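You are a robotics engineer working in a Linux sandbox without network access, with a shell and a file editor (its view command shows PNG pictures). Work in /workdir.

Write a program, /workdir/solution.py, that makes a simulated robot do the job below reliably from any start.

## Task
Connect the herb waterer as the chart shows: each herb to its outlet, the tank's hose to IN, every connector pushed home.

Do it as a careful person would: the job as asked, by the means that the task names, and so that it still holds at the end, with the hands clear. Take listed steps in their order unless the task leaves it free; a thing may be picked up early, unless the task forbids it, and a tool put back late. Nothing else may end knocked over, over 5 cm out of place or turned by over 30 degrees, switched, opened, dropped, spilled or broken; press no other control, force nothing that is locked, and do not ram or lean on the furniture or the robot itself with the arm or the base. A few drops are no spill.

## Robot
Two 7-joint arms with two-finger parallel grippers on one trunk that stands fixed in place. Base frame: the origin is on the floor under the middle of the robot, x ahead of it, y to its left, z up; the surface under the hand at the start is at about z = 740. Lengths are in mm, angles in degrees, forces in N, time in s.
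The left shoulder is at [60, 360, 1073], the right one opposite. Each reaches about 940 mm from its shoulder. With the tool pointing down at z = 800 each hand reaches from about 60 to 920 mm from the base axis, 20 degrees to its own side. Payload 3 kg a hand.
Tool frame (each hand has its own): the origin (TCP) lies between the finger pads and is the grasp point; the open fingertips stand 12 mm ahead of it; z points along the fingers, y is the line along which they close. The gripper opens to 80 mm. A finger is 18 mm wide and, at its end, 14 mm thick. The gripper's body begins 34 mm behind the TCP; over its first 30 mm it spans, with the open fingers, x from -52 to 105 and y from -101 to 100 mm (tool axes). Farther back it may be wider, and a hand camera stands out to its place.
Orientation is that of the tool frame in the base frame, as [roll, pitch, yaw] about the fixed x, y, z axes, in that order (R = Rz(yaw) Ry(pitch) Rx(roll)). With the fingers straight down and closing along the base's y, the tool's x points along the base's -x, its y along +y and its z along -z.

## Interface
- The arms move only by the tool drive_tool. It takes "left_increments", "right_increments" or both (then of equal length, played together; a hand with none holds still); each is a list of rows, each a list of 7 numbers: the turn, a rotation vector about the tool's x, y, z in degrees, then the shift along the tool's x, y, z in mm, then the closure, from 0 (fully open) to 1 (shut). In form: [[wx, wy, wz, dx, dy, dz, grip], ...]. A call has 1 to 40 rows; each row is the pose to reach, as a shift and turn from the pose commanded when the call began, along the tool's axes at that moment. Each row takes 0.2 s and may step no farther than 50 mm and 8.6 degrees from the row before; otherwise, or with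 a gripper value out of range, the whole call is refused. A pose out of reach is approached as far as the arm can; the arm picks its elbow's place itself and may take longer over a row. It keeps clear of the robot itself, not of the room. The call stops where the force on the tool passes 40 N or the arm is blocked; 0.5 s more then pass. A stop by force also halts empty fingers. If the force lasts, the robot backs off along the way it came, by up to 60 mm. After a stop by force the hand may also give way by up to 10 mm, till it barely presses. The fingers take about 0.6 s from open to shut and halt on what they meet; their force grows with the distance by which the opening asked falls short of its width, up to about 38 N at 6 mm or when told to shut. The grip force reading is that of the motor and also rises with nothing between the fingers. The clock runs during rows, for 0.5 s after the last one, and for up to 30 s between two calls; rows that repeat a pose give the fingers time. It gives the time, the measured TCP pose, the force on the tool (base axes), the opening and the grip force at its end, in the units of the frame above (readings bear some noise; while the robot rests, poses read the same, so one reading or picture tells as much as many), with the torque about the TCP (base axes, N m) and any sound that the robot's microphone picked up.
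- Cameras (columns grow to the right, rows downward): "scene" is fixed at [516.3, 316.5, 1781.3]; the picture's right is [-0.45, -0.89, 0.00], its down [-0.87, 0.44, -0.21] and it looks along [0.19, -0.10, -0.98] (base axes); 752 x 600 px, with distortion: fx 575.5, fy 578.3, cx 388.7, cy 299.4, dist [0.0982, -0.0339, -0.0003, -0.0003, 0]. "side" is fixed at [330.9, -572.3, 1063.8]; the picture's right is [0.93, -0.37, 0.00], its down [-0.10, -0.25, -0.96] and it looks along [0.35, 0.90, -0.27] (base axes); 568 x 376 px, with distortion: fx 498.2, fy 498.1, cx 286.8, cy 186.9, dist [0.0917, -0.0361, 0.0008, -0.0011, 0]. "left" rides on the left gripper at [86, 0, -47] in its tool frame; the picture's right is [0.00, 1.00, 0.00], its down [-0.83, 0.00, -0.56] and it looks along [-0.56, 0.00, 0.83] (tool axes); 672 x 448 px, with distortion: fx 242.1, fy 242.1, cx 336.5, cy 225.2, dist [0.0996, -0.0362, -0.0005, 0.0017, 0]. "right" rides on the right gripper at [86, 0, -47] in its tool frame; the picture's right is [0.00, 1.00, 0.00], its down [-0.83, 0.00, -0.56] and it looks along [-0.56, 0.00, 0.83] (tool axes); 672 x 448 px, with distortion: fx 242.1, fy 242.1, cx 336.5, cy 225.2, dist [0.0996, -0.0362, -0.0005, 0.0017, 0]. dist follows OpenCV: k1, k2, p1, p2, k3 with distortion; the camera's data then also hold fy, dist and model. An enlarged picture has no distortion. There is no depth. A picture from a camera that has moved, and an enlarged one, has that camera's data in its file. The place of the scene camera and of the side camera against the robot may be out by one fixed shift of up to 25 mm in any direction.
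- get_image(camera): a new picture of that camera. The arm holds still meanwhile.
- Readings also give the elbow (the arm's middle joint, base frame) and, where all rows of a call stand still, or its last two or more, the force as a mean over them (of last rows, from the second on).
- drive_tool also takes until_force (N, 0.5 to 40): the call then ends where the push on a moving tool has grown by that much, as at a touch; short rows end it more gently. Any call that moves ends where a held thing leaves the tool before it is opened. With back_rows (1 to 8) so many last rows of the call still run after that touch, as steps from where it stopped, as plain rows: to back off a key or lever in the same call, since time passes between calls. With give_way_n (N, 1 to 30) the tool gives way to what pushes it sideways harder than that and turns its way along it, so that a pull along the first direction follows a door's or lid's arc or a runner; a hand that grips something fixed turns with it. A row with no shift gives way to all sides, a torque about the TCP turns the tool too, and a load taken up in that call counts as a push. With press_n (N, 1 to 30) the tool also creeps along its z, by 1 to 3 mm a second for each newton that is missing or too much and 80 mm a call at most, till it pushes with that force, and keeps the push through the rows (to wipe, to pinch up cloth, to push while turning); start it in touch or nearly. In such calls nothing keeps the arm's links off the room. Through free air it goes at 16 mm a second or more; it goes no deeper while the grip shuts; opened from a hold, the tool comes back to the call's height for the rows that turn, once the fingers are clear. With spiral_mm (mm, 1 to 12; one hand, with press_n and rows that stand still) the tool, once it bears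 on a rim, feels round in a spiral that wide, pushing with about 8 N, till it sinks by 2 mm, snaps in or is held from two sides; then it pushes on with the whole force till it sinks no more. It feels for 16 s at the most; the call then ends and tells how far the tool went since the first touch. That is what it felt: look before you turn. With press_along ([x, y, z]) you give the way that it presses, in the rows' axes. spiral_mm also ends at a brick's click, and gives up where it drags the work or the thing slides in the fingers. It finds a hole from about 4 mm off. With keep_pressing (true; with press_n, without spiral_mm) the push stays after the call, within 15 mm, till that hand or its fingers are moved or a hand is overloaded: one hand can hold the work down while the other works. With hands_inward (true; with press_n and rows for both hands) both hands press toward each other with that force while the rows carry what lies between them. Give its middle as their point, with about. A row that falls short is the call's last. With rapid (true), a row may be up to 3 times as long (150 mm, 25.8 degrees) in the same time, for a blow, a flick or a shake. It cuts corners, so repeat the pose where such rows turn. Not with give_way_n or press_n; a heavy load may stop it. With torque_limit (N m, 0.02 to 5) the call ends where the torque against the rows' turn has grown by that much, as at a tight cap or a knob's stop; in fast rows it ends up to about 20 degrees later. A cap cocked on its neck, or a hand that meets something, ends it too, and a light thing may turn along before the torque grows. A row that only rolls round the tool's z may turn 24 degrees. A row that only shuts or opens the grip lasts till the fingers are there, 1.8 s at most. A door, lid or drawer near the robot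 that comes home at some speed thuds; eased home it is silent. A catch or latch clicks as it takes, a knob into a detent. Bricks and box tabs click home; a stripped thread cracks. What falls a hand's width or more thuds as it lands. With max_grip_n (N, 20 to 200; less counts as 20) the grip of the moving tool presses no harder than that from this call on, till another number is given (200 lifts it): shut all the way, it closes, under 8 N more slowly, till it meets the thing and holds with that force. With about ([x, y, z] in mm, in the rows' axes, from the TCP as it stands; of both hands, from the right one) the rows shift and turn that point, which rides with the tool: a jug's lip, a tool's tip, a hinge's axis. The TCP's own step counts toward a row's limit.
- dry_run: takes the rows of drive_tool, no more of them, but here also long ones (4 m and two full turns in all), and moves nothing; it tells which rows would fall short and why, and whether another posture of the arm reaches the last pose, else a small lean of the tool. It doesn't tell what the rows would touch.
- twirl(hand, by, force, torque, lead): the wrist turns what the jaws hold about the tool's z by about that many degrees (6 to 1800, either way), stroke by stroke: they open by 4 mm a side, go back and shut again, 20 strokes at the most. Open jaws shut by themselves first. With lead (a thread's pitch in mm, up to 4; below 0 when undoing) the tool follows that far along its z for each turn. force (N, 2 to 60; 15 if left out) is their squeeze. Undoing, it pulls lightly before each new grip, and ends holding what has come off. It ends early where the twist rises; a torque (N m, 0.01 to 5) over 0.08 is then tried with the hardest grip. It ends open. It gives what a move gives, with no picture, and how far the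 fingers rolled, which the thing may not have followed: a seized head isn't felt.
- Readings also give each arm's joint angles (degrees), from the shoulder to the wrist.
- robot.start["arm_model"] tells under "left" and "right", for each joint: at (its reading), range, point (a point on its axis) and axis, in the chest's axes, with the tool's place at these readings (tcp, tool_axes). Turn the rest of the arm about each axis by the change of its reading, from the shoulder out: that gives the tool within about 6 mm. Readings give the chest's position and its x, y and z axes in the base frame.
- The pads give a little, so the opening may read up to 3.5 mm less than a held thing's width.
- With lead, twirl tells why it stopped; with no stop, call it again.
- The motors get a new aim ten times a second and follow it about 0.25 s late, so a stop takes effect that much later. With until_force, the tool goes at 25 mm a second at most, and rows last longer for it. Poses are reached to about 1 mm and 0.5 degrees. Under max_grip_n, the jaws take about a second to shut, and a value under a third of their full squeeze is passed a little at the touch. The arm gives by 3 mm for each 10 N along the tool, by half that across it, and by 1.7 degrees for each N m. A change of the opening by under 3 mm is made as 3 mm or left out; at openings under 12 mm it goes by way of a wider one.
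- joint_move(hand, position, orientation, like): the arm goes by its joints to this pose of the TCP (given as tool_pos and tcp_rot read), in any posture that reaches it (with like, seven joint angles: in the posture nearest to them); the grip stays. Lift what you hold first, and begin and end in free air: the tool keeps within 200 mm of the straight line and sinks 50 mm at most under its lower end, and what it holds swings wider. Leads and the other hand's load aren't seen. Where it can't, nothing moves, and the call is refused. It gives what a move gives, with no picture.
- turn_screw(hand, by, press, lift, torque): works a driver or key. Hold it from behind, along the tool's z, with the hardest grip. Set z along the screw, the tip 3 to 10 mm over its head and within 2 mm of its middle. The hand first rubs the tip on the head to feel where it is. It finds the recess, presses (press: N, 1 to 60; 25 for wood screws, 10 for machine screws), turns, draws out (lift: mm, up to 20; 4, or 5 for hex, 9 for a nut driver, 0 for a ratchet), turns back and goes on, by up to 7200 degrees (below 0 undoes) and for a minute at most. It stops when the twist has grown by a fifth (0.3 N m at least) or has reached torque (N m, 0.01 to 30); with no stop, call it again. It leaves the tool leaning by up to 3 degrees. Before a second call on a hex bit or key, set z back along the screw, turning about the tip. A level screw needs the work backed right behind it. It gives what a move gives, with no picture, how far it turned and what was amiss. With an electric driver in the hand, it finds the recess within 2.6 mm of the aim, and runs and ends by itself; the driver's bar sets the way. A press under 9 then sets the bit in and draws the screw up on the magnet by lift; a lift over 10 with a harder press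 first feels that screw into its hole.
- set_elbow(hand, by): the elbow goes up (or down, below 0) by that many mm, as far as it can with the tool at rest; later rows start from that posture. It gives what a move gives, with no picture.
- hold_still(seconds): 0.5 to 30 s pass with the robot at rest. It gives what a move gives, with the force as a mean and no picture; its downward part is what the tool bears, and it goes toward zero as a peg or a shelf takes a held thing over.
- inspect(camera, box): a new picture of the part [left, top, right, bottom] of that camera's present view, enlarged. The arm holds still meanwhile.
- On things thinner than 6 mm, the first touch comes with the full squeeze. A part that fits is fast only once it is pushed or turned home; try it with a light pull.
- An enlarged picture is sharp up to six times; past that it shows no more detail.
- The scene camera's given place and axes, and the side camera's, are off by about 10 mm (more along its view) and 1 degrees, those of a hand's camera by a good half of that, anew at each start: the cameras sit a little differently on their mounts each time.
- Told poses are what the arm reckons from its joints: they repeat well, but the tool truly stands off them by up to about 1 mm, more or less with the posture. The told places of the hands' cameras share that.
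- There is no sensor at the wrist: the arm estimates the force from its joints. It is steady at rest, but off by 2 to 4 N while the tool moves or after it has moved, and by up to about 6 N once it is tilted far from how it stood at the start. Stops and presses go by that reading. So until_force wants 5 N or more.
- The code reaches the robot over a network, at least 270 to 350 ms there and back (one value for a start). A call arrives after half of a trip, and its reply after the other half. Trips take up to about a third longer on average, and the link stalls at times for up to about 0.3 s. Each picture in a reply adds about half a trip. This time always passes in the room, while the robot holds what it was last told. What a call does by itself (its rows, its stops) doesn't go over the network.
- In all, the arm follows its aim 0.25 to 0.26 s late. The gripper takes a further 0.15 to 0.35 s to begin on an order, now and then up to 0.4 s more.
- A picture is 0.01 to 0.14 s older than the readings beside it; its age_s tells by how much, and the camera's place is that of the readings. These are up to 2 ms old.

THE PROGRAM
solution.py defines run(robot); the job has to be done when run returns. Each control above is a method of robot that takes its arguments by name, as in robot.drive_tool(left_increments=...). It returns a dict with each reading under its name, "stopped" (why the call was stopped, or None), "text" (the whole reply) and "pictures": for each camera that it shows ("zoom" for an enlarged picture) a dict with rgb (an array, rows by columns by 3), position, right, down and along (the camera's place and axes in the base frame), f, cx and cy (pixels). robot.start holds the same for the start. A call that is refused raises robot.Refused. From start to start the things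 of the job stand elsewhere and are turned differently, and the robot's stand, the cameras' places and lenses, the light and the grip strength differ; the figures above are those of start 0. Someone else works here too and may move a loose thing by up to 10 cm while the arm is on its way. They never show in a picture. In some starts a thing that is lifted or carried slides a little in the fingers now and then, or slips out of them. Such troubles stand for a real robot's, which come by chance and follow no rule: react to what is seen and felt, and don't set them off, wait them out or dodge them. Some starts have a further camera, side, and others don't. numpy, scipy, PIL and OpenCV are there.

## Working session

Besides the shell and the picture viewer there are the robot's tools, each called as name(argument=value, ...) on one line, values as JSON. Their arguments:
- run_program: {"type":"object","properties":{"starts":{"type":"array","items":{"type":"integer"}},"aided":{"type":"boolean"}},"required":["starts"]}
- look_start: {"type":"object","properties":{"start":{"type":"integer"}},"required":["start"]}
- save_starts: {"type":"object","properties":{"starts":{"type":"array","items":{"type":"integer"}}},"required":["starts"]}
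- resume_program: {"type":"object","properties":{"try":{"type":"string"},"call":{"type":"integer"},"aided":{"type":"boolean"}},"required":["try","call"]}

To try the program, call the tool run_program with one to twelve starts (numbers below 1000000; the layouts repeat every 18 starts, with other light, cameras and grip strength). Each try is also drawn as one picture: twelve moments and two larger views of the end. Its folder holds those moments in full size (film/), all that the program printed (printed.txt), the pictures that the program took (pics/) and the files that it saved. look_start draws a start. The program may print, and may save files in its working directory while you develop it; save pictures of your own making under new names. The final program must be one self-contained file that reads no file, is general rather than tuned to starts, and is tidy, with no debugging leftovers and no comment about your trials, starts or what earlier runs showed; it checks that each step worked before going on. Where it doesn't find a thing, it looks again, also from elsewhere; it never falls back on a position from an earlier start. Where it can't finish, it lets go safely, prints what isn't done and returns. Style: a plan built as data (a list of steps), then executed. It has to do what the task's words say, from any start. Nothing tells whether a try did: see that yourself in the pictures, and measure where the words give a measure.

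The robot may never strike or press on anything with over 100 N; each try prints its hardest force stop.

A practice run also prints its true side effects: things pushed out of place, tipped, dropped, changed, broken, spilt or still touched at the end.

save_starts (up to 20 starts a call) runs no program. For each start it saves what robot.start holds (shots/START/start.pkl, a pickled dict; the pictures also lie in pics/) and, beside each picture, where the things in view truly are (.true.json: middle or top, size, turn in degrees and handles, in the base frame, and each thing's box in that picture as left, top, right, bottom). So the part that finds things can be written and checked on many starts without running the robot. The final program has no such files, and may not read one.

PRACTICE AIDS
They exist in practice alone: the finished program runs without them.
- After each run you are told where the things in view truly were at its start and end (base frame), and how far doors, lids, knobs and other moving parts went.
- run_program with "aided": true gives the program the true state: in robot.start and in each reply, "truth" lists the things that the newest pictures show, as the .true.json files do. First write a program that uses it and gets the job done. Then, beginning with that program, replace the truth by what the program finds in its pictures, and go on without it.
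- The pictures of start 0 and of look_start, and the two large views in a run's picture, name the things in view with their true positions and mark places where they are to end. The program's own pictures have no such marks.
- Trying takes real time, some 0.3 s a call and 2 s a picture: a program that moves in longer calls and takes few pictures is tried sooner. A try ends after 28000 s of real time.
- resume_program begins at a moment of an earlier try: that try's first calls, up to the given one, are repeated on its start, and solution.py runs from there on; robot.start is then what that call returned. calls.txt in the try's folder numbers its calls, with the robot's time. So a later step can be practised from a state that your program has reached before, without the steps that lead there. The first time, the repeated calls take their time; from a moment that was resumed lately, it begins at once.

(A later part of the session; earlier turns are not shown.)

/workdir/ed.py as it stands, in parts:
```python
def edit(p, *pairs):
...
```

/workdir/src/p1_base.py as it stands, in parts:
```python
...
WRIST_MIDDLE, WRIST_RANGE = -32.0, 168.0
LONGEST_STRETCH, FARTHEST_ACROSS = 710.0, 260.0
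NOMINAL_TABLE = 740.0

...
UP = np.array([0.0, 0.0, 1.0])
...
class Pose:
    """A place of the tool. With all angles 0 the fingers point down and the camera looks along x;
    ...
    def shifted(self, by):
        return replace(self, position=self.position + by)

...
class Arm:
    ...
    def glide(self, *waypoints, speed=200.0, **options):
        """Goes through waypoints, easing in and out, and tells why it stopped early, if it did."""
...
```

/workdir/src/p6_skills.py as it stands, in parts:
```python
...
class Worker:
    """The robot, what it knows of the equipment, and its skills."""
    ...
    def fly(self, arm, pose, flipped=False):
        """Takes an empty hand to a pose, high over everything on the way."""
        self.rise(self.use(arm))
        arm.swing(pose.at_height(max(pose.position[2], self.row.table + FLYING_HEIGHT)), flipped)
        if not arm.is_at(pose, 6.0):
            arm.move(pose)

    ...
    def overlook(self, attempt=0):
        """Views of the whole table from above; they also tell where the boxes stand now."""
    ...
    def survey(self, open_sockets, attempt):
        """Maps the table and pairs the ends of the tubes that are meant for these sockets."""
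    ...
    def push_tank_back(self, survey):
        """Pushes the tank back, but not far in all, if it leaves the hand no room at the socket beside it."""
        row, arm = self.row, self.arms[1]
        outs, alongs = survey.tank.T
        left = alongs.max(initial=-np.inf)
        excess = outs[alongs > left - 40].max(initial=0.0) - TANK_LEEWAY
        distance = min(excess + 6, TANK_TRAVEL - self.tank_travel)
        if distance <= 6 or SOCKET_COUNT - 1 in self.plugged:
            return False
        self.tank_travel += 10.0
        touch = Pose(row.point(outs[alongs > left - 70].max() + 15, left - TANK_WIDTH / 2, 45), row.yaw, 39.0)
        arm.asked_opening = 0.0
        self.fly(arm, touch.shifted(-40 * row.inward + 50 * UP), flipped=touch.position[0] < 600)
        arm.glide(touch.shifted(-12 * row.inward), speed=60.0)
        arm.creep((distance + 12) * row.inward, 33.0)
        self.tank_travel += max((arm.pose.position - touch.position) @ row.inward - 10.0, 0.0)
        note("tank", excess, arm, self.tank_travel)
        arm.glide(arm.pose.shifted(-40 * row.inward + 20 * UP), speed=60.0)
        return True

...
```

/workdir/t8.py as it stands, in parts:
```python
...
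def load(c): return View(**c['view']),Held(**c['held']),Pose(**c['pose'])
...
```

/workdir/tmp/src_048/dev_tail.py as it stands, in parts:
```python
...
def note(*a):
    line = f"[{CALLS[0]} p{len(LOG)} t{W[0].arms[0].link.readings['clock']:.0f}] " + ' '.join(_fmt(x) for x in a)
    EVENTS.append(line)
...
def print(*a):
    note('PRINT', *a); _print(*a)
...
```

run_program(starts=[299,317,302,304,288,289,290,291,292,293,294,295], aided=true)

```text
start 299: the program ran to its end; ended at 1327 s after 646 calls; force stops 3, the hardest at 40 N; side effects: none; picture: runs/050_start299/film.png
truly, at the start (base frame, mm): black tube middle [564.0, 50.0, 743.0]; green connector middle [547.0, 347.0, 748.0], turned 166.0 degrees; green connector middle [582.0, -245.0, 748.0], turned 179.0 degrees; black tube middle [572.0, 176.0, 744.0]; green connector middle [573.0, 473.0, 748.0], turned 163.0 degrees; green connector middle [562.0, -120.0, 748.0], turned -96.0 degrees; black tube middle [608.0, -26.0, 744.0]; green connector middle [639.0, 269.0, 748.0], turned -66.0 degrees; green connector middle [588.0, -322.0, 748.0], turned 172.0 degrees; black tube middle [620.0, 160.0, 743.0]; green connector middle [612.0, 451.0, 748.0], turned 144.0 degrees; green connector middle [642.0, -129.0, 748.0], turned 159.0 degrees; black tube middle [695.0, 71.0, 743.0]; green connector middle [703.0, 367.0, 748.0], turned 166.0 degrees; green connector middle [686.0, -226.0, 748.0], turned 174.0 degrees; blue hose middle [699.0, -182.0, 745.0]
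truly, at the end (base frame, mm): black tube middle [617.0, -49.0, 758.0]; green connector middle [768.0, 34.0, 780.0], turned -8.0 degrees; green connector middle [768.0, -135.0, 780.0], turned 179.0 degrees; black tube middle [641.0, 182.0, 758.0]; green connector middle [767.0, 345.0, 780.0], turned 31.0 degrees; green connector middle [768.0, -4.0, 780.0], turned 126.0 degrees; black tube middle [616.0, 200.0, 758.0]; green connector middle [768.0, 245.0, 780.0], turned 69.0 degrees; green connector middle [768.0, 147.0, 780.0], turned -166.0 degrees; black tube middle [642.0, 260.0, 755.0]; green connector middle [768.0, 445.0, 780.0], turned -9.0 degrees; green connector middle [767.0, 72.0, 779.0], turned 155.0 degrees; black tube middle [638.0, -54.0, 755.0]; green connector middle [768.0, 109.0, 780.0], turned -24.0 degrees; green connector middle [768.0, -235.0, 780.0], turned 165.0 degrees; blue hose middle [682.0, -203.0, 753.0]
pot 2 to outlet 5 (from the left): the connector has slipped in the fingers
pot 3 to outlet 1 (from the left): the left hand's opening of 3.6 mm shows a bad grip
pot 3 to outlet 1 (from the left): the left hand's opening of 3.6 mm shows a bad grip
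All connectors are home.

start 317: the program ran to its end; ended at 1157 s after 566 calls; force stops 4, the hardest at 40 N; side effects: none; picture: runs/050_start317/film.png
truly, at the start (base frame, mm): black tube middle [564.0, 51.0, 743.0]; green connector middle [547.0, 347.0, 748.0], turned 166.0 degrees; green connector middle [582.0, -245.0, 748.0], turned 179.0 degrees; black tube middle [572.0, 176.0, 744.0]; green connector middle [573.0, 473.0, 748.0], turned 163.0 degrees; green connector middle [562.0, -120.0, 748.0], turned -96.0 degrees; black tube middle [608.0, -26.0, 744.0]; green connector middle [639.0, 269.0, 748.0], turned -66.0 degrees; green connector middle [588.0, -322.0, 748.0], turned 172.0 degrees; black tube middle [620.0, 160.0, 743.0]; green connector middle [612.0, 451.0, 748.0], turned 144.0 degrees; green connector middle [642.0, -129.0, 748.0], turned 159.0 degrees; black tube middle [695.0, 71.0, 743.0]; green connector middle [703.0, 367.0, 748.0], turned 166.0 degrees; green connector middle [686.0, -226.0, 748.0], turned 174.0 degrees; blue hose middle [699.0, -182.0, 745.0]
truly, at the end (base frame, mm): black tube middle [678.0, 124.0, 776.0]; green connector middle [768.0, 246.0, 780.0], turned -113.0 degrees; green connector middle [768.0, 149.0, 780.0], turned -142.0 degrees; black tube middle [637.0, 166.0, 759.0]; green connector middle [768.0, 346.0, 780.0], turned -26.0 degrees; green connector middle [768.0, -3.0, 780.0], turned -150.0 degrees; black tube middle [618.0, -47.0, 757.0]; green connector middle [768.0, 35.0, 780.0], turned -70.0 degrees; green connector middle [768.0, -135.0, 780.0], turned 126.0 degrees; black tube middle [643.0, 259.0, 755.0]; green connector middle [768.0, 446.0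, 780.0], turned -41.0 degrees; green connector middle [768.0, 73.0, 780.0], turned 156.0 degrees; black tube middle [637.0, -58.0, 755.0]; green connector middle [768.0, 111.0, 780.0], turned -18.0 degrees; green connector middle [768.0, -235.0, 780.0], turned 152.0 degrees; blue hose middle [683.0, -202.0, 753.0]
pot 5 to outlet 2 (from the left): the connector is not as it was seen
pot 2 to outlet 5 (from the left): the connector is not as it was seen
pot 4 to outlet 4 (from the left): the connector is not as it was seen
All connectors are home.

start 302: the program ran to its end; ended at 1096 s after 531 calls; force stops 0; side effects: none; picture: runs/050_start302/film.png
truly, at the start (base frame, mm): black tube middle [350.0, 31.0, 743.0]; green connector middle [356.0, 328.0, 748.0], turned 166.0 degrees; green connector middle [343.0, -266.0, 748.0], turned 174.0 degrees; black tube middle [379.0, 205.0, 743.0]; green connector middle [364.0, 501.0, 748.0], turned 170.0 degrees; green connector middle [394.0, -92.0, 748.0], turned 178.0 degrees; black tube middle [409.0, -56.0, 743.0]; green connector middle [417.0, 241.0, 748.0], turned 165.0 degrees; green connector middle [402.0, -352.0, 748.0], turned 174.0 degrees; black tube middle [479.0, 136.0, 744.0]; green connector middle [484.0, 421.0, 748.0], turned -168.0 degrees; green connector middle [424.0, -153.0, 748.0], turned 106.0 degrees; black tube middle [458.0, 111.0, 743.0]; green connector middle [424.0, 404.0, 748.0], turned 178.0 degrees; green connector middle [502.0, -179.0, 748.0], turned 174.0 degrees; blue hose middle [512.0, -186.0, 745.0]
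truly, at the end (base frame, mm): black tube middle [417.0, -44.0, 759.0]; green connector middle [567.0, 35.0, 780.0], turned 4.0 degrees; green connector middle [568.0, -136.0, 780.0], turned 162.0 degrees; black tube middle [435.0, 172.0, 760.0]; green connector middle [568.0, 335.0, 780.0], turned 23.0 degrees; green connector middle [567.0, -3.0, 780.0], turned 148.0 degrees; black tube middle [421.0, 158.0, 759.0]; green connector middle [568.0, 235.0, 780.0], turned -26.0 degrees; green connector middle [568.0, 149.0, 780.0], turned 128.0 degrees; black tube middle [449.0, 230.0, 754.0]; green connector middle [568.0, 434.0, 780.0], turned 19.0 degrees; green connector middle [567.0, 72.0, 779.0], turned 169.0 degrees; black tube middle [444.0, -47.0, 757.0]; green connector middle [567.0, 111.0, 781.0], turned 123.0 degrees; green connector middle [568.0, -235.0, 780.0], turned 123.0 degrees; blue hose middle [484.0, -207.0, 753.0]
All connectors are home.

start 304: the program ran to its end; ended at 1341 s after 660 calls; force stops 0; side effects: none; picture: runs/050_start304/film.png
truly, at the start (base frame, mm): black tube middle [351.0, 29.0, 743.0]; green connector middle [346.0, 326.0, 748.0], turned 168.0 degrees; green connector middle [357.0, -268.0, 748.0], turned 176.0 degrees; black tube middle [395.0, 201.0, 743.0]; green connector middle [405.0, 498.0, 748.0], turned 164.0 degrees; green connector middle [384.0, -95.0, 748.0], turned 173.0 degrees; black tube middle [425.0, 6.0, 743.0]; green connector middle [425.0, 303.0, 748.0], turned 166.0 degrees; green connector middle [424.0, -290.0, 748.0], turned 175.0 degrees; black tube middle [555.0, 228.0, 743.0]; green connector middle [552.0, 524.0, 748.0], turned 155.0 degrees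; green connector middle [567.0, -69.0, 748.0], turned 167.0 degrees; black tube middle [524.0, 124.0, 743.0]; green connector middle [504.0, 421.0, 748.0], turned 162.0 degrees; green connector middle [546.0, -172.0, 748.0], turned -180.0 degrees; blue hose middle [495.0, -194.0, 745.0]
truly, at the end (base frame, mm): black tube middle [464.0, 111.0, 767.0]; green connector middle [568.0, 235.0, 780.0], turned 90.0 degrees; green connector middle [568.0, 149.0, 780.0], turned 89.0 degrees; black tube middle [435.0, 160.0, 758.0]; green connector middle [568.0, 335.0, 780.0], turned -19.0 degrees; green connector middle [568.0, -3.0, 780.0], turned 169.0 degrees; black tube middle [428.0, -23.0, 757.0]; green connector middle [568.0, 35.0, 780.0], turned 82.0 degrees; green connector middle [568.0, -136.0, 780.0], turned 165.0 degrees; black tube middle [441.0, 251.0, 756.0]; green connector middle [568.0, 435.0, 780.0], turned -37.0 degrees; green connector middle [568.0, 73.0, 780.0], turned -93.0 degrees; black tube middle [437.0, -57.0, 756.0]; green connector middle [568.0, 111.0, 780.0], turned -32.0 degrees; green connector middle [568.0, -236.0, 780.0], turned 109.0 degrees; blue hose middle [485.0, -209.0, 753.0]
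pot 5 to outlet 2 (from the left): the connector has slipped in the fingers
All connectors are home.

start 288: the program ran to its end; ended at 914 s after 447 calls; force stops 0; side effects: none; picture: runs/050_start288/film.png
truly, at the start (base frame, mm): black tube middle [531.0, 295.0, 743.0]; green connector middle [526.0, 592.0, 748.0], turned 169.0 degrees; green connector middle [536.0, -2.0, 748.0], turned 177.0 degrees; black tube middle [590.0, 303.0, 745.0]; green connector middle [615.0, 595.0, 748.0], turned -1.0 degrees; green connector middle [576.0, 9.0, 748.0], turned -158.0 degrees; black tube middle [601.0, 196.0, 743.0]; green connector middle [662.0, 485.0, 748.0], turned 122.0 degrees; green connector middle [571.0, -98.0, 748.0], turned 154.0 degrees; black tube middle [641.0, 144.0, 743.0]; green connector middle [668.0, 439.0, 748.0], turned 160.0 degrees; green connector middle [614.0, -152.0, 748.0], turned 170.0 degrees; black tube middle [673.0, 249.0, 743.0]; green connector middle [707.0, 544.0, 748.0], turned 153.0 degrees; green connector middle [642.0, -46.0, 748.0], turned 163.0 degrees; blue hose middle [717.0, -43.0, 745.0]
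truly, at the end (base frame, mm): black tube middle [618.0, 105.0, 757.0]; green connector middle [768.0, 185.0, 780.0], turned -36.0 degrees; green connector middle [768.0, 15.0, 780.0], turned 125.0 degrees; black tube middle [643.0, 298.0, 757.0]; green connector middle [768.0, 485.0, 780.0], turned 17.0 degrees; green connector middle [767.0, 147.0, 779.0], turned -103.0 degrees; black tube middle [629.0, 290.0, 759.0]; green connector middle [768.0, 385.0, 780.0], turned 1.0 degrees; green connector middle [768.0, 299.0, 780.0], turned 121.0 degrees; black tube middle [638.0, 88.0, 755.0]; green connector middle [768.0, 261.0, 780.0], turned -32.0 degrees; green connector middle [768.0, -85.0, 780.0], turned -160.0 degrees; black tube middle [640.0, 403.0, 757.0]; green connector middle [768.0, 585.0, 780.0], turned -49.0 degrees; green connector middle [768.0, 223.0, 780.0], turned 136.0 degrees; blue hose middle [685.0, -57.0, 752.0]
All connectors are home.

start 289: the program ran to its end; ended at 1215 s after 616 calls; force stops 1, the hardest at 40 N; side effects: none; picture: runs/050_start289/film.png
truly, at the start (base frame, mm): black tube middle [446.0, 61.0, 743.0]; green connector middle [464.0, 357.0, 748.0], turned 152.0 degrees; green connector middle [428.0, -235.0, 748.0], turned 168.0 degrees; black tube middle [470.0, 293.0, 744.0]; green connector middle [479.0, 589.0, 748.0], turned 160.0 degrees; green connector middle [418.0, 2.0, 748.0], turned -106.0 degrees; black tube middle [503.0, 90.0, 744.0]; green connector middle [499.0, 386.0, 748.0], turned 171.0 degrees; green connector middle [504.0, -206.0, 748.0], turned 165.0 degrees; black tube middle [498.0, 150.0, 743.0]; green connector middle [545.0, 442.0, 748.0],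 turned 161.0 degrees; green connector middle [475.0, -144.0, 748.0], turned 168.0 degrees; black tube middle [579.0, 90.0, 743.0]; green connector middle [598.0, 386.0, 748.0], turned 164.0 degrees; green connector middle [560.0, -206.0, 748.0], turned 172.0 degrees; blue hose middle [609.0, -146.0, 745.0]
truly, at the end (base frame, mm): black tube middle [555.0, 160.0, 761.0]; green connector middle [668.0, 286.0, 780.0], turned 19.0 degrees; green connector middle [668.0, 199.0, 780.0], turned 156.0 degrees; black tube middle [552.0, 184.0, 757.0]; green connector middle [668.0, 386.0, 780.0], turned -13.0 degrees; green connector middle [668.0, 47.0, 780.0], turned 135.0 degrees; black tube middle [550.0, 283.0, 760.0]; green connector middle [668.0, 486.0, 780.0], turned -48.0 degrees; green connector middle [668.0, 123.0, 780.0], turned -119.0 degrees; black tube middle [538.0, 58.0, 759.0]; green connector middle [668.0, 86.0, 780.0], turned 89.0 degrees; green connector middle [668.0, -85.0, 780.0], turned 157.0 degrees; black tube middle [539.0, -14.0, 754.0]; green connector middle [668.0, 161.0, 780.0], turned 15.0 degrees; green connector middle [668.0, -185.0, 780.0], turned 141.0 degrees; blue hose middle [585.0, -158.0, 753.0]
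pot 1 to outlet 3 (from the left): the left hand's opening of 0.0 mm shows a bad grip
pot 1 to outlet 3 (from the left): the left hand's opening of 0.0 mm shows a bad grip
pot 1 to outlet 3 (from the left): the connector has not stayed in its socket
pot 4 to outlet 4 (from the left): the left hand's opening of 3.4 mm shows a bad grip
All connectors are home.

start 290: the program ran to its end; ended at 1352 s after 645 calls; force stops 1, the hardest at 40 N; side effects: none; picture: runs/050_start290/film.png
truly, at the start (base frame, mm): black tube middle [428.0, 185.0, 743.0]; green connector middle [424.0, 482.0, 748.0], turned 169.0 degrees; green connector middle [433.0, -112.0, 748.0], turned 176.0 degrees; black tube middle [477.0, 204.0, 743.0]; green connector middle [477.0, 501.0, 748.0], turned 168.0 degrees; green connector middle [476.0, -92.0, 748.0], turned 175.0 degrees; black tube middle [526.0, 146.0, 743.0]; green connector middle [513.0, 442.0, 748.0], turned 158.0 degrees; green connector middle [540.0, -151.0, 748.0], turned 160.0 degrees; black tube middle [558.0, 305.0, 743.0]; green connector middle [572.0, 602.0, 748.0], turned 151.0 degrees; green connector middle [546.0, 9.0, 748.0], turned 172.0 degrees; black tube middle [593.0, 166.0, 743.0]; green connector middle [637.0, 456.0, 748.0], turned 133.0 degrees; green connector middle [593.0, -130.0, 748.0], turned 171.0 degrees; blue hose middle [612.0, -94.0, 745.0]
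truly, at the end (base frame, mm): black tube middle [530.0, 95.0, 760.0]; green connector middle [668.0, 136.0, 780.0], turned -90.0 degrees; green connector middle [668.0, -35.0, 780.0], turned -91.0 degrees; black tube middle [516.0, 302.0, 758.0]; green connector middle [668.0, 347.0, 780.0], turned -10.0 degrees; green connector middle [667.0, 250.0, 780.0], turned -156.0 degrees; black tube middle [536.0, 39.0, 758.0]; green connector middle [667.0, 211.0, 780.0], turned 31.0 degrees; green connector middle [668.0, -135.0, 780.0], turned -176.0 degrees; black tube middle [537.0, 272.0, 757.0]; green connector middle [668.0, 446.0, 780.0], turned 4.0 degrees; green connector middle [668.0, 98.0, 780.0], turned -172.0 degrees; black tube middle [544.0, 360.0, 755.0]; green connector middle [667.0, 546.0, 779.0], turned -18.0 degrees; green connector middle [667.0, 174.0, 780.0], turned -119.0 degrees; blue hose middle [582.0, -106.0, 753.0]
pot 1 to outlet 3 (from the left): the tube is caught
All connectors are home.

start 291: the program ran to its end; ended at 1396 s after 648 calls; force stops 0; side effects: none; picture: runs/050_start291/film.png
truly, at the start (base frame, mm): black tube middle [436.0, 13.0, 743.0]; green connector middle [437.0, 310.0, 748.0], turned 168.0 degrees; green connector middle [434.0, -283.0, 748.0], turned 175.0 degrees; black tube middle [466.0, 93.0, 743.0]; green connector middle [444.0, 389.0, 748.0], turned 172.0 degrees; green connector middle [488.0, -203.0, 748.0], turned 180.0 degrees; black tube middle [525.0, -70.0, 743.0]; green connector middle [502.0, 226.0, 748.0], turned 145.0 degrees; green connector middle [554.0, -366.0, 748.0], turned 166.0 degrees; black tube middle [533.0, 90.0, 743.0]; green connector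 middle [505.0, 385.0, 748.0], turned 164.0 degrees; green connector middle [554.0, -207.0, 748.0], turned 179.0 degrees; black tube middle [614.0, 82.0, 743.0]; green connector middle [626.0, 378.0, 748.0], turned 158.0 degrees; green connector middle [601.0, -215.0, 748.0], turned 103.0 degrees; blue hose middle [601.0, -236.0, 746.0]
truly, at the end (base frame, mm): black tube middle [519.0, 119.0, 757.0]; green connector middle [668.0, 185.0, 779.0], turned -7.0 degrees; green connector middle [668.0, 98.0, 780.0], turned 137.0 degrees; black tube middle [517.0, -106.0, 757.0]; green connector middle [668.0, -15.0, 780.0], turned -2.0 degrees; green connector middle [667.0, -183.0, 780.0], turned -168.0 degrees; black tube middle [536.0, -111.0, 757.0]; green connector middle [668.0, 60.0, 780.0], turned -66.0 degrees; green connector middle [668.0, -283.0, 780.0], turned 104.0 degrees; black tube middle [535.0, 119.0, 757.0]; green connector middle [668.0, 285.0, 780.0], turned 4.0 degrees; green connector middle [668.0, -53.0, 780.0], turned -166.0 degrees; black tube middle [541.0, 205.0, 755.0]; green connector middle [668.0, 385.0, 780.0], turned 8.0 degrees; green connector middle [668.0, 23.0, 780.0], turned 164.0 degrees; blue hose middle [581.0, -244.0, 753.0]
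All connectors are home.

start 292: the program ran to its end; ended at 1163 s after 568 calls; force stops 4, the hardest at 40 N; side effects: none; picture: runs/050_start292/film.png
truly, at the start (base frame, mm): black tube middle [427.0, 126.0, 743.0]; green connector middle [425.0, 423.0, 748.0], turned 169.0 degrees; green connector middle [430.0, -171.0, 748.0], turned 176.0 degrees; black tube middle [472.0, 74.0, 743.0]; green connector middle [468.0, 371.0, 748.0], turned 168.0 degrees; green connector middle [476.0, -223.0, 748.0], turned 176.0 degrees; black tube middle [542.0, 78.0, 744.0]; green connector middle [639.0, 352.0, 748.0], turned -118.0 degrees; green connector middle [522.0, -215.0, 748.0], turned 169.0 degrees; black tube middle [516.0, 159.0, 744.0]; green connector middle [500.0, 454.0, 748.0], turned 173.0 degrees; green connector middle [539.0, -136.0, 748.0], turned 42.0 degrees; black tube middle [576.0, 99.0, 743.0]; green connector middle [586.0, 395.0, 748.0], turned 173.0 degrees; green connector middle [565.0, -198.0, 748.0], turned 166.0 degrees; blue hose middle [627.0, -140.0, 745.0]
truly, at the end (base frame, mm): black tube middle [553.0, 222.0, 758.0]; green connector middle [667.0, 398.0, 780.0], turned 40.0 degrees; green connector middle [668.0, 49.0, 780.0], turned 162.0 degrees; black tube middle [547.0, 68.0, 761.0]; green connector middle [668.0, 87.0, 780.0], turned 7.0 degrees; green connector middle [668.0, -85.0, 780.0], turned 120.0 degrees; black tube middle [567.0, 183.0, 761.0]; green connector middle [667.0, 298.0, 780.0], turned 89.0 degrees; green connector middle [668.0, 200.0, 780.0], turned 89.0 degrees; black tube middle [552.0, 289.0, 755.0]; green connector middle [667.0, 498.0, 780.0],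 turned 15.0 degrees; green connector middle [668.0, 124.0, 780.0], turned -148.0 degrees; black tube middle [569.0, 17.0, 758.0]; green connector middle [668.0, 163.0, 780.0], turned 52.0 degrees; green connector middle [667.0, -185.0, 780.0], turned 177.0 degrees; blue hose middle [586.0, -152.0, 752.0]
All connectors are home.

start 293: the program ran to its end; ended at 1197 s after 584 calls; force stops 1, the hardest at 40 N; side effects: none; picture: runs/050_start293/film.png
truly, at the start (base frame, mm): black tube middle [453.0, 43.0, 743.0]; green connector middle [442.0, 340.0, 748.0], turned 172.0 degrees; green connector middle [463.0, -253.0, 748.0], turned 179.0 degrees; black tube middle [475.0, 126.0, 743.0]; green connector middle [457.0, 421.0, 748.0], turned 162.0 degrees; green connector middle [540.0, -160.0, 748.0], turned -68.0 degrees; black tube middle [514.0, 49.0, 743.0]; green connector middle [503.0, 346.0, 748.0], turned 155.0 degrees; green connector middle [525.0, -247.0, 748.0], turned 175.0 degrees; black tube middle [595.0, 134.0, 743.0]; green connector middle [616.0, 427.0, 748.0], turned 0.0 degrees; green connector middle [602.0, -159.0, 748.0], turned -173.0 degrees; black tube middle [609.0, 200.0, 745.0]; green connector middle [605.0, 497.0, 748.0], turned -1.0 degrees; green connector middle [602.0, -96.0, 748.0], turned 177.0 degrees; blue hose middle [633.0, -189.0, 745.0]
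truly, at the end (base frame, mm): black tube middle [518.0, 171.0, 759.0]; green connector middle [667.0, 235.0, 780.0], turned -85.0 degrees; green connector middle [668.0, 148.0, 780.0], turned -153.0 degrees; black tube middle [535.0, 165.0, 757.0]; green connector middle [668.0, 335.0, 780.0], turned 33.0 degrees; green connector middle [668.0, -4.0, 780.0], turned -92.0 degrees; black tube middle [531.0, -5.0, 758.0]; green connector middle [668.0, 35.0, 780.0], turned 25.0 degrees; green connector middle [667.0, -135.0, 780.0], turned 171.0 degrees; black tube middle [537.0, -64.0, 755.0]; green connector middle [668.0, 110.0, 780.0], turned -63.0 degrees; green connector middle [667.0, -235.0, 780.0], turned 147.0 degrees; black tube middle [540.0, 256.0, 758.0]; green connector middle [668.0, 435.0, 780.0], turned -89.0 degrees; green connector middle [668.0, 73.0, 780.0], turned -92.0 degrees; blue hose middle [590.0, -206.0, 752.0]
All connectors are home.

start 294: the program ran to its end; ended at 1135 s after 573 calls; force stops 2, the hardest at 40 N; side effects: none; picture: runs/050_start294/film.png
truly, at the start (base frame, mm): black tube middle [425.0, 253.0, 743.0]; green connector middle [427.0, 550.0, 748.0], turned 168.0 degrees; green connector middle [423.0, -44.0, 748.0], turned 175.0 degrees; black tube middle [507.0, 299.0, 744.0]; green connector middle [503.0, 595.0, 748.0], turned 138.0 degrees; green connector middle [475.0, 10.0, 748.0], turned -112.0 degrees; black tube middle [491.0, 202.0, 743.0]; green connector middle [463.0, 495.0, 748.0], turned 164.0 degrees; green connector middle [526.0, -90.0, 748.0], turned 170.0 degrees; black tube middle [555.0, 298.0, 743.0]; green connector middle [567.0, 594.0, 748.0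], turned 156.0 degrees; green connector middle [543.0, 1.0, 748.0], turned 170.0 degrees; black tube middle [602.0, 189.0, 743.0]; green connector middle [628.0, 485.0, 748.0], turned 163.0 degrees; green connector middle [576.0, -106.0, 748.0], turned 171.0 degrees; blue hose middle [619.0, -35.0, 745.0]
truly, at the end (base frame, mm): black tube middle [549.0, 278.0, 769.0]; green connector middle [667.0, 394.0, 780.0], turned -91.0 degrees; green connector middle [668.0, 298.0, 780.0], turned -89.0 degrees; black tube middle [544.0, 145.0, 760.0]; green connector middle [668.0, 185.0, 780.0], turned 90.0 degrees; green connector middle [668.0, 14.0, 780.0], turned 147.0 degrees; black tube middle [555.0, 287.0, 757.0]; green connector middle [667.0, 494.0, 780.0], turned 25.0 degrees; green connector middle [668.0, 146.0, 780.0], turned 154.0 degrees; black tube middle [543.0, 410.0, 754.0]; green connector middle [667.0, 594.0, 779.0], turned 0.0 degrees; green connector middle [668.0, 222.0, 780.0], turned -177.0 degrees; black tube middle [537.0, 85.0, 756.0]; green connector middle [668.0, 260.0, 780.0], turned -76.0 degrees; green connector middle [667.0, -85.0, 780.0], turned -179.0 degrees; blue hose middle [580.0, -51.0, 752.0]
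All connectors are home.

start 295: the program ran to its end; ended at 1030 s after 519 calls; force stops 0; side effects: none; picture: runs/050_start295/film.png
truly, at the start (base frame, mm): black tube middle [439.0, -22.0, 743.0]; green connector middle [450.0, 274.0, 748.0], turned 166.0 degrees; green connector middle [428.0, -319.0, 748.0], turned 173.0 degrees; black tube middle [489.0, 147.0, 743.0]; green connector middle [484.0, 444.0, 748.0], turned 168.0 degrees; green connector middle [494.0, -150.0, 748.0], turned 176.0 degrees; black tube middle [592.0, -32.0, 744.0]; green connector middle [660.0, 255.0, 748.0], turned -107.0 degrees; green connector middle [556.0, -326.0, 748.0], turned 161.0 degrees; black tube middle [593.0, 125.0, 743.0]; green connector middle [636.0, 419.0, 748.0], turned 133.0 degrees; green connector middle [552.0, -169.0, 748.0], turned 92.0 degrees; black tube middle [599.0, 59.0, 745.0]; green connector middle [647.0, 351.0, 748.0], turned 143.0 degrees; green connector middle [507.0, -219.0, 749.0], turned -120.0 degrees; blue hose middle [612.0, -189.0, 745.0]
truly, at the end (base frame, mm): black tube middle [516.0, 192.0, 757.0]; green connector middle [668.0, 235.0, 780.0], turned -5.0 degrees; green connector middle [668.0, 150.0, 780.0], turned -179.0 degrees; black tube middle [528.0, -15.0, 759.0]; green connector middle [668.0, 36.0, 780.0], turned -88.0 degrees; green connector middle [668.0, -135.0, 780.0], turned -168.0 degrees; black tube middle [540.0, -51.0, 757.0]; green connector middle [668.0, 112.0, 780.0], turned -89.0 degrees; green connector middle [668.0, -235.0, 780.0], turned -161.0 degrees; black tube middle [545.0, 237.0, 756.0]; green connector middle [668.0, 435.0, 780.0], turned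 73.0 degrees; green connector middle [668.0, 74.0, 780.0], turned -113.0 degrees; black tube middle [540.0, 182.0, 755.0]; green connector middle [668.0, 335.0, 779.0], turned 11.0 degrees; green connector middle [668.0, -2.0, 780.0], turned -178.0 degrees; blue hose middle [584.0, -203.0, 752.0]
All connectors are home.
```

```bash
cd /workdir; cp -r src tmp/src_050; python chk.py 050; grep -n "\] tank" runs/050_start*/events.txt | cut -c1-160; grep "passed its limit" runs/050_start*/trace.txt | awk '{print $1,$2,$3}' | cut -c1-140; cat chk.py
```

```text
runs/050_start288 True
runs/050_start289 True
runs/050_start290 True
runs/050_start291 True
runs/050_start292 True
runs/050_start293 True
runs/050_start294 True
runs/050_start295 True
runs/050_start299 True
runs/050_start302 True
runs/050_start304 True
runs/050_start317 True
runs/050_start291/events.txt:1:[60 p31 t112] tank 4.00 right [  50.3 -445.1   81.1] [-0.1 38.7  0.1] F[-2.8  2.6 -2.6] o0.0 10.00
runs/050_start291/events.txt:2:[72 p36 t148] tank 4.00 right [  59.  -445.6   91.7] [ 0.1 38.9 -0.2] F[-0.7  2.5 -1.7] o0.0 20.00
runs/050_start291/events.txt:3:[84 p41 t182] tank 4.00 right [  57.  -445.3   88.1] [ 0.  38.6 -0.2] F[-2.9  2.4 -3.6] o0.0 30.00
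runs/050_start291/events.txt:4:[96 p46 t216] tank 5.00 right [  55.9 -446.3   88.8] [-0.  38.9  0. ] F[-2.8  1.  -3.8] o0.0 40.00
runs/050_start299/events.txt:1:[60 p31 t109] tank 34.00 right [  35.8 -451.6   47.6] [-0.4 39.1 -0.3] F[-11.6  -0.7   4.7] o0.0 36.19
runs/050_start302/events.txt:1:[60 p31 t111] tank 14.00 right [  35.6 -453.9   48. ] [-0.5 39.  -0.5] F[-7.7  3.8  8.7] o0.0 17.37
runs/050_start304/events.txt:1:[61 p31 t112] tank 0.00 right [  34.9 -456.7   47.5] [-0.4 38.7 -0.2] F[-10.6  -1.    7.1] o0.0 10.00
runs/050_start317/events.txt:1:[61 p31 t106] tank 33.00 right [  35.1 -451.2   47.2] [-0.2 39.1 -0.1] F[-12.8  -0.8   4.4] o0.0 35.88
runs/050_start289/trace.txt:59 t100.8 shift<creep<push<shove<push_box_back
runs/050_start290/trace.txt:61 t102.0 shift<creep<push<shove<push_box_back
runs/050_start292/trace.txt:59 t102.3 shift<creep<push<shove<push_box_back
runs/050_start292/trace.txt:71 t128.3 shift<creep<push<shove<push_box_back
runs/050_start292/trace.txt:72 t132.2 shift<creep<push<shove<push_box_back
runs/050_start292/trace.txt:84 t161.1 shift<creep<push<shove<push_box_back
runs/050_start293/trace.txt:503 t1030.9 shift<creep<push<plug<advance
runs/050_start294/trace.txt:60 t96.6 shift<creep<push<shove<push_box_back
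runs/050_start294/trace.txt:197 t380.7 shift<creep<push<shove<push_box_back
runs/050_start299/trace.txt:73 t144.0 shift<creep<push<shove<push_box_back
runs/050_start299/trace.txt:74 t146.6 shift<creep<push<shove<push_box_back
runs/050_start299/trace.txt:86 t173.4 shift<creep<push<shove<push_box_back
runs/050_start317/trace.txt:74 t140.5 shift<creep<push<shove<push_box_back
runs/050_start317/trace.txt:75 t143.1 shift<creep<push<shove<push_box_back
runs/050_start317/trace.txt:76 t145.9 shift<creep<push<shove<push_box_back
runs/050_start317/trace.txt:88 t174.0 shift<creep<push<shove<push_box_back
# pairs check from the last truth in a dev log
import pickle,sys,glob,numpy as np
for d in sorted(x for a in sys.argv[1:] for x in glob.glob('runs/'+a+'*')):
    L=pickle.load(open(d+'/log.pkl','rb')); S=L['log'][-1]['sockets']
    T=[e['truth'] for e in L['log'] if e['tag']=='overlook' and e['truth']][-5]
    out=[]
    for i,t in enumerate(T):
        if t['name']=='black tube':
            cs=[np.array(c['centre']) for c in T[i+1:i+3] if c['name']=='green connector']
            out.append(tuple(sorted(int(np.abs(S[:,1]-c[1]).argmin()) if abs(c[2]-780)<3 else -1 for c in cs)))
    print(d,sorted(out)==[(0,5),(1,7),(2,3),(4,10),(6,9)] or sorted(out))
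```

```bash
cd /workdir && grep "push_tank_back" runs/050_start291/trace.txt | cut -c1-520 | head -12; for r in 299 302 304; do grep "creep<push_tank_back" runs/050_start$r/trace.txt | cut -c1-330; done; python - <<'E'
import pickle
s=pickle.load(open('shots/0/start.pkl','rb'))
for j in s['arm_model']['right']['joints'] if 'joints' in s['arm_model']['right'] else s['arm_model']['right']: print(j)
E
```

```text
56 t96.8 swing<park<use<fly<push_tank_back left [350.1, 430.6, 1079.5] [-179.8, 0.0, 180.0] F[0.2, 0.3, -0.5] o80.1 J[-14.5, -47.5, 0.6, 158.5, 0.7, 69.1, -14.3] E[-111.2, 315.0, 1347.1] None 
57 t100.1 swing<fly<push_tank_back<look_round<connect right [599.5, -408.3, 910.3] [-179.9, 39.0, -179.8] F[-1.6, 1.7, -1.6] o80.1 J[-26.2, 14.5, 19.6, 149.8, -2.0, -22.1, -6.8] E[211.0, -402.9, 1360.0] None 
58 t101.7 play<glide<move<fly<push_tank_back right [599.3, -407.9, 834.5] [179.8, 39.2, 179.8] F[-1.6, 2.1, -2.4] o0.0 J[-21.1, 28.9, 15.1, 146.1, 1.3, -32.9, -11.5] E[274.9, -419.9, 1310.9] None right joints allow a turn about the tool's z of: [140.0, -220.0]
59 t103.2 play<glide<push_tank_back<look_round<connect right [608.0, -408.3, 821.5] [179.9, 38.7, 179.8] F[-1.8, 2.2, -2.7] o0.0 J[-20.0, 31.6, 14.3, 143.6, 1.9, -32.7, -12.2] E[286.1, -421.0, 1300.0] None right hand out of reach, approached as far as the arm can: row 3 (row 3: joint 6 at its end (1 is at the shoulder); short by 12.0 mm and 0.0 degrees) right joints allow a turn about the tool's z of: [130.0, -220.0]
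60 t112.2 shift<creep<push_tank_back<look_round<connect right [630.0, -407.7, 821.2] [179.9, 38.7, 179.8] F[-2.8, 2.6, -2.6] o0.0 J[-18.8, 33.0, 13.7, 139.7, 2.8, -30.2, -12.5] E[293.1, -417.9, 1294.9] None right joints allow a turn about the tool's z of: [160.0, -230.0]
61 t114.3 play<glide<push_tank_back<look_round<connect right [590.5, -408.2, 841.0] [179.9, 38.7, 179.8] F[-0.7, 2.7, -1.9] o0.0 J[-21.4, 26.7, 15.1, 148.0, 0.8, -32.2, -10.8] E[266.0, -418.2, 1319.0] None right joints allow a turn about the tool's z of: [140.0, -220.0]
69 t135.6 swing<fly<push_tank_back<look_round<connect right [596.4, -408.8, 910.2] [179.8, 38.9, 179.9] F[-1.0, 3.2, -2.4] o0.0 J[-24.6, 14.0, 17.2, 150.2, -5.1, -22.2, -4.0] E[208.9, -402.0, 1361.3] None 
70 t137.3 play<glide<move<fly<push_tank_back right [596.9, -408.3, 835.5] [-179.7, 38.9, -179.7] F[-2.2, 1.8, -1.6] o0.0 J[-19.5, 28.2, 13.2, 146.6, 0.2, -32.6, -10.3] E[274.1, -415.8, 1314.0] None right joints allow a turn about the tool's z of: [120.0, -210.0]
71 t138.6 play<glide<push_tank_back<look_round<connect right [599.4, -407.7, 832.2] [-179.7, 38.9, -179.7] F[-2.3, 2.0, -2.5] o0.0 J[-15.9, 28.7, 9.1, 145.9, -2.6, -32.7, -6.9] E[278.1, -408.0, 1310.8] None right hand out of reach, approached as far as the arm can: row 2 (row 2: joint 6 at its end (1 is at the shoulder); short by 13.0 mm and 0.0 degrees) right joints allow a turn about the tool's z of: [140.0, -220.0]
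72 t147.5 shift<creep<push_tank_back<look_round<connect right [621.3, -408.2, 831.8] [-179.7, 38.9, -179.7] F[-0.7, 2.5, -1.7] o0.0 J[-15.2, 30.1, 8.9, 142.0, -2.0, -30.3, -7.1] E[284.0, -408.2, 1305.0] None right joints allow a turn about the tool's z of: [160.0, -230.0]
73 t149.6 play<glide<push_tank_back<look_round<connect right [581.4, -407.7, 852.3] [-179.7, 38.9, -179.7] F[-1.3, 2.1, -2.5] o0.0 J[-16.9, 23.6, 9.6, 150.3, -3.6, -32.1, -5.9] E[255.9, -405.0, 1330.0] None right joints allow a turn about the tool's z of: [150.0, -220.0]
81 t170.7 swing<fly<push_tank_back<look_round<connect right [595.9, -408.7, 909.8] [179.6, 39.0, 179.8] F[-1.4, 1.7, -2.4] o0.0 J[-24.8, 14.1, 17.2, 150.3, -5.7, -22.4, -3.5] E[208.9, -402.2, 1359.9] None 
60 t109.1 shift<creep<push_tank_back<look_round<connect right [743.7, -363.6, 787.4] [-179.6, 39.1, 179.9] F[-11.6, -0.7, 4.7] o0.0 J[-0.5, 46.5, 0.9, 115.1, 2.9, -20.6, -3.0] E[345.9, -360.9, 1231.0] None right joints allow a turn about the tool's z of: [200.0, -290.0]
60 t111.0 shift<creep<push_tank_back<look_round<connect right [544.5, -367.7, 787.5] [-179.4, 39.0, 179.9] F[-7.7, 3.8, 8.7] o0.0 J[-100.4, -59.5, 117.5, 141.8, 145.0, 38.1, -95.6] E[185.1, -86.9, 1201.0] None right joints allow a turn about the tool's z of: [270.0, -140.0]
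61 t111.5 shift<creep<push_tank_back<look_round<connect right [545.4, -369.7, 787.3] [-179.7, 38.7, 179.8] F[-10.6, -1.0, 7.1] o0.0 J[-103.7, -55.4, 119.0, 141.1, 145.0, 36.0, -99.8] E[197.1, -101.9, 1220.0] None right joints allow a turn about the tool's z of: [270.0, -140.0]
at
range
point
axis
slides
tcp
tool_axes
```

```bash
cd /workdir && cat > /tmp/e1.py <<'E'
from ed import edit
edit('src/p6_skills.py',
('''flipped=touch.position[0] < 600)''','''flipped=touch.position[0] < NEAR_FOR_LEANING)'''))
edit('src/p1_base.py',
('''LONGEST_STRETCH, FARTHEST_ACROSS = 710.0, 260.0
''','''LONGEST_STRETCH, FARTHEST_ACROSS, NEAR_FOR_LEANING = 710.0, 260.0, 680.0
'''))
E
PYTHONPATH=. python /tmp/e1.py; cat > ex.py <<'E'
RESUME=('050_start291',55)
def EXPERIMENT(robot):
    w=Worker(robot); row=w.row; arm=w.arms[1]; w.active=w.arms[0]
    for k in range(2):
        s=w.survey([],0)
        note(w.push_tank_back(s))
    for x in (679,):
        touch=Pose(np.array([x,-408.,785+100]),0.,39.)
        w.fly(arm,touch.shifted(-40*row.inward+50*UP),flipped=True)
        arm.glide(touch.shifted(-12*row.inward),speed=60.)
        note(arm)
        w.overlook()
E
cat src/p*.py src/dev_tail.py exh.py ex.py > solution.py; python - <<'E'
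import re
s=open('solution.py').read().replace("touch=Pose(np.array([x,-408.,785+100]),0.,39.)","touch=Pose(np.array([x-40,-408.,785+120]),0.,39.)")
open('solution.py','w').write(s)
E
```

```text
(no output)
```

resume_program(try="050_start291", call=55, aided=true)

```text
start 291: the program ran to its end; ended at 146 s after 27 calls; force stops 0; side effects: none; picture: runs/051_start291/film.png
truly, at the start (base frame, mm): black tube middle [436.0, 13.0, 743.0]; green connector middle [437.0, 310.0, 748.0], turned 168.0 degrees; green connector middle [434.0, -283.0, 748.0], turned 175.0 degrees; black tube middle [466.0, 93.0, 743.0]; green connector middle [444.0, 389.0, 748.0], turned 172.0 degrees; green connector middle [488.0, -203.0, 748.0], turned 180.0 degrees; black tube middle [525.0, -70.0, 743.0]; green connector middle [502.0, 226.0, 748.0], turned 145.0 degrees; green connector middle [554.0, -366.0, 748.0], turned 166.0 degrees; black tube middle [533.0, 90.0, 743.0]; green connector middle [505.0, 385.0, 748.0], turned 164.0 degrees; green connector middle [554.0, -207.0, 748.0], turned 179.0 degrees; black tube middle [614.0, 82.0, 743.0]; green connector middle [626.0, 378.0, 748.0], turned 158.0 degrees; green connector middle [601.0, -215.0, 748.0], turned 103.0 degrees; blue hose middle [601.0, -236.0, 746.0]
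truly, at the end (base frame, mm): black tube middle [436.0, 13.0, 743.0]; green connector middle [437.0, 310.0, 748.0], turned 168.0 degrees; green connector middle [434.0, -283.0, 748.0], turned 175.0 degrees; black tube middle [466.0, 93.0, 743.0]; green connector middle [444.0, 389.0, 748.0], turned 172.0 degrees; green connector middle [488.0, -203.0, 748.0], turned 180.0 degrees; black tube middle [525.0, -70.0, 743.0]; green connector middle [502.0, 226.0, 748.0], turned 145.0 degrees; green connector middle [554.0, -366.0, 748.0], turned 166.0 degrees; black tube middle [533.0, 90.0, 743.0]; green connector middle [505.0, 385.0, 748.0], turned 164.0 degrees; green connector middle [554.0, -207.0, 748.0], turned 179.0 degrees; black tube middle [614.0, 82.0, 743.0]; green connector middle [626.0, 378.0, 748.0], turned 177.0 degrees; green connector middle [601.0, -215.0, 748.0], turned 105.0 degrees; blue hose middle [605.0, -237.0, 746.0]
```

```bash
cd /workdir && cat runs/051_start291/events.txt; cut -c1-330 runs/051_start291/trace.txt
```

```text
[66 p5 t114] tank 3.00 right [  34.  -447.2   44.5] [ 0.  38.8 -0.3] F[-9.9  2.8 -3.5] o0.0 10.00
[67 p5 t116] True
[74 p10 t123] False
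[76 p10 t138] right [  53.1 -444.9  165.7] [-0.1 39.2 -0.2] F[-2.9  2.3 -1.9] o0.0
56 t87.1 swing<fly<overlook<survey<EXPERIMENT left [505.4, 27.0, 1170.3] [179.7, -8.0, -179.9] F[-0.7, 0.4, -0.7] o80.1 J[30.7, 3.2, 4.7, 98.8, 4.2, 84.8, 34.8] E[141.9, 303.0, 1384.0] None 
62 t96.5 swing<park<use<fly<push_tank_back left [349.4, 430.5, 1079.9] [-180.0, 0.1, 179.9] F[-0.8, -1.1, 0.0] o80.1 J[-14.4, -47.7, 0.7, 158.6, 0.6, 69.1, -14.3] E[-113.0, 315.0, 1347.0] None 
63 t101.0 swing<fly<push_tank_back<EXPERIMENT<run right [600.8, -409.3, 909.5] [-180.0, 38.9, -179.9] F[-2.0, 2.3, -2.1] o80.1 J[-3.4, 14.3, 3.5, 125.9, 145.8, -1.1, -146.5] E[217.8, -364.1, 1358.9] None 
64 t102.7 play<glide<move<fly<push_tank_back right [599.9, -408.9, 835.5] [179.7, 39.2, 179.5] F[-1.3, 2.4, -2.6] o0.0 J[11.0, 23.7, -12.5, 125.8, 153.6, 9.3, -150.7] E[260.0, -339.0, 1330.0] None right joints allow a turn about the tool's z of: [280.0, -140.0]
65 t105.0 play<glide<push_tank_back<EXPERIMENT<run right [628.1, -409.3, 785.3] [-179.7, 39.1, -179.6] F[-1.7, 1.6, -1.3] o0.0 J[14.3, 34.2, -15.5, 118.9, 152.9, 12.8, -147.2] E[301.0, -321.0, 1290.0] None right joints allow a turn about the tool's z of: [280.0, -140.0]
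66 t114.0 shift<creep<push_tank_back<EXPERIMENT<run right [646.3, -409.8, 784.6] [-179.6, 38.8, -179.7] F[-9.9, 2.8, -3.5] o0.0 J[13.1, 36.3, -14.2, 114.9, 150.3, 10.8, -144.5] E[309.9, -322.9, 1280.0] None right joints allow a turn about the tool's z of: [280.0, -140.0]
67 t116.1 play<glide<push_tank_back<EXPERIMENT<run right [609.0, -409.4, 805.1] [-179.7, 39.1, -179.6] F[-1.8, 2.2, -2.7] o0.0 J[14.7, 29.3, -16.0, 123.5, 153.5, 12.4, -148.9] E[282.0, -325.1, 1309.9] None right joints allow a turn about the tool's z of: [280.0, -140.0]
68 t118.0 play<glide<rise<fly<overlook right [609.2, -409.6, 910.3] [-179.7, 39.1, -179.7] F[-0.9, 2.2, -2.5] o0.0 J[8.2, 15.1, -6.8, 126.2, 136.3, 0.3, -134.2] E[221.1, -346.8, 1357.0] None right joints allow a turn about the tool's z of: [280.0, -140.0]
69 t123.2 swing<fly<overlook<survey<EXPERIMENT right [505.5, 27.1, 1169.9] [179.9, -8.1, 180.0] F[-0.1, 0.2, -0.2] o0.0 J[34.0, 9.3, 5.7, 91.0, 4.3, 86.0, 39.2] E[165.0, -279.1, 1371.9] None 
75 t135.6 swing<fly<EXPERIMENT<run<<module> right [598.7, -408.3, 954.5] [179.6, 39.1, 179.6] F[-1.7, 2.6, -2.2] o0.0 J[-28.7, 10.7, 30.3, 125.2, 143.0, -7.9, -145.5] E[193.1, -385.0, 1370.1] None 
76 t137.9 play<glide<EXPERIMENT<run<<module> right [627.2, -407.5, 905.8] [-179.8, 39.2, -180.0] F[-2.9, 2.3, -1.9] o0.0 J[-5.4, 18.6, 5.5, 119.9, 148.4, -2.8, -149.7] E[239.0, -369.0, 1346.2] None right joints allow a turn about the tool's z of: [280.0, -140.0]
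77 t143.3 swing<fly<overlook<EXPERIMENT<run right [505.6, 27.3, 1170.3] [180.0, -8.0, -179.8] F[1.0, 0.6, 0.0] o0.0 J[32.9, 9.4, 7.0, 90.9, 4.0, 86.0, 39.2] E[165.0, -279.9, 1371.0] None 
```

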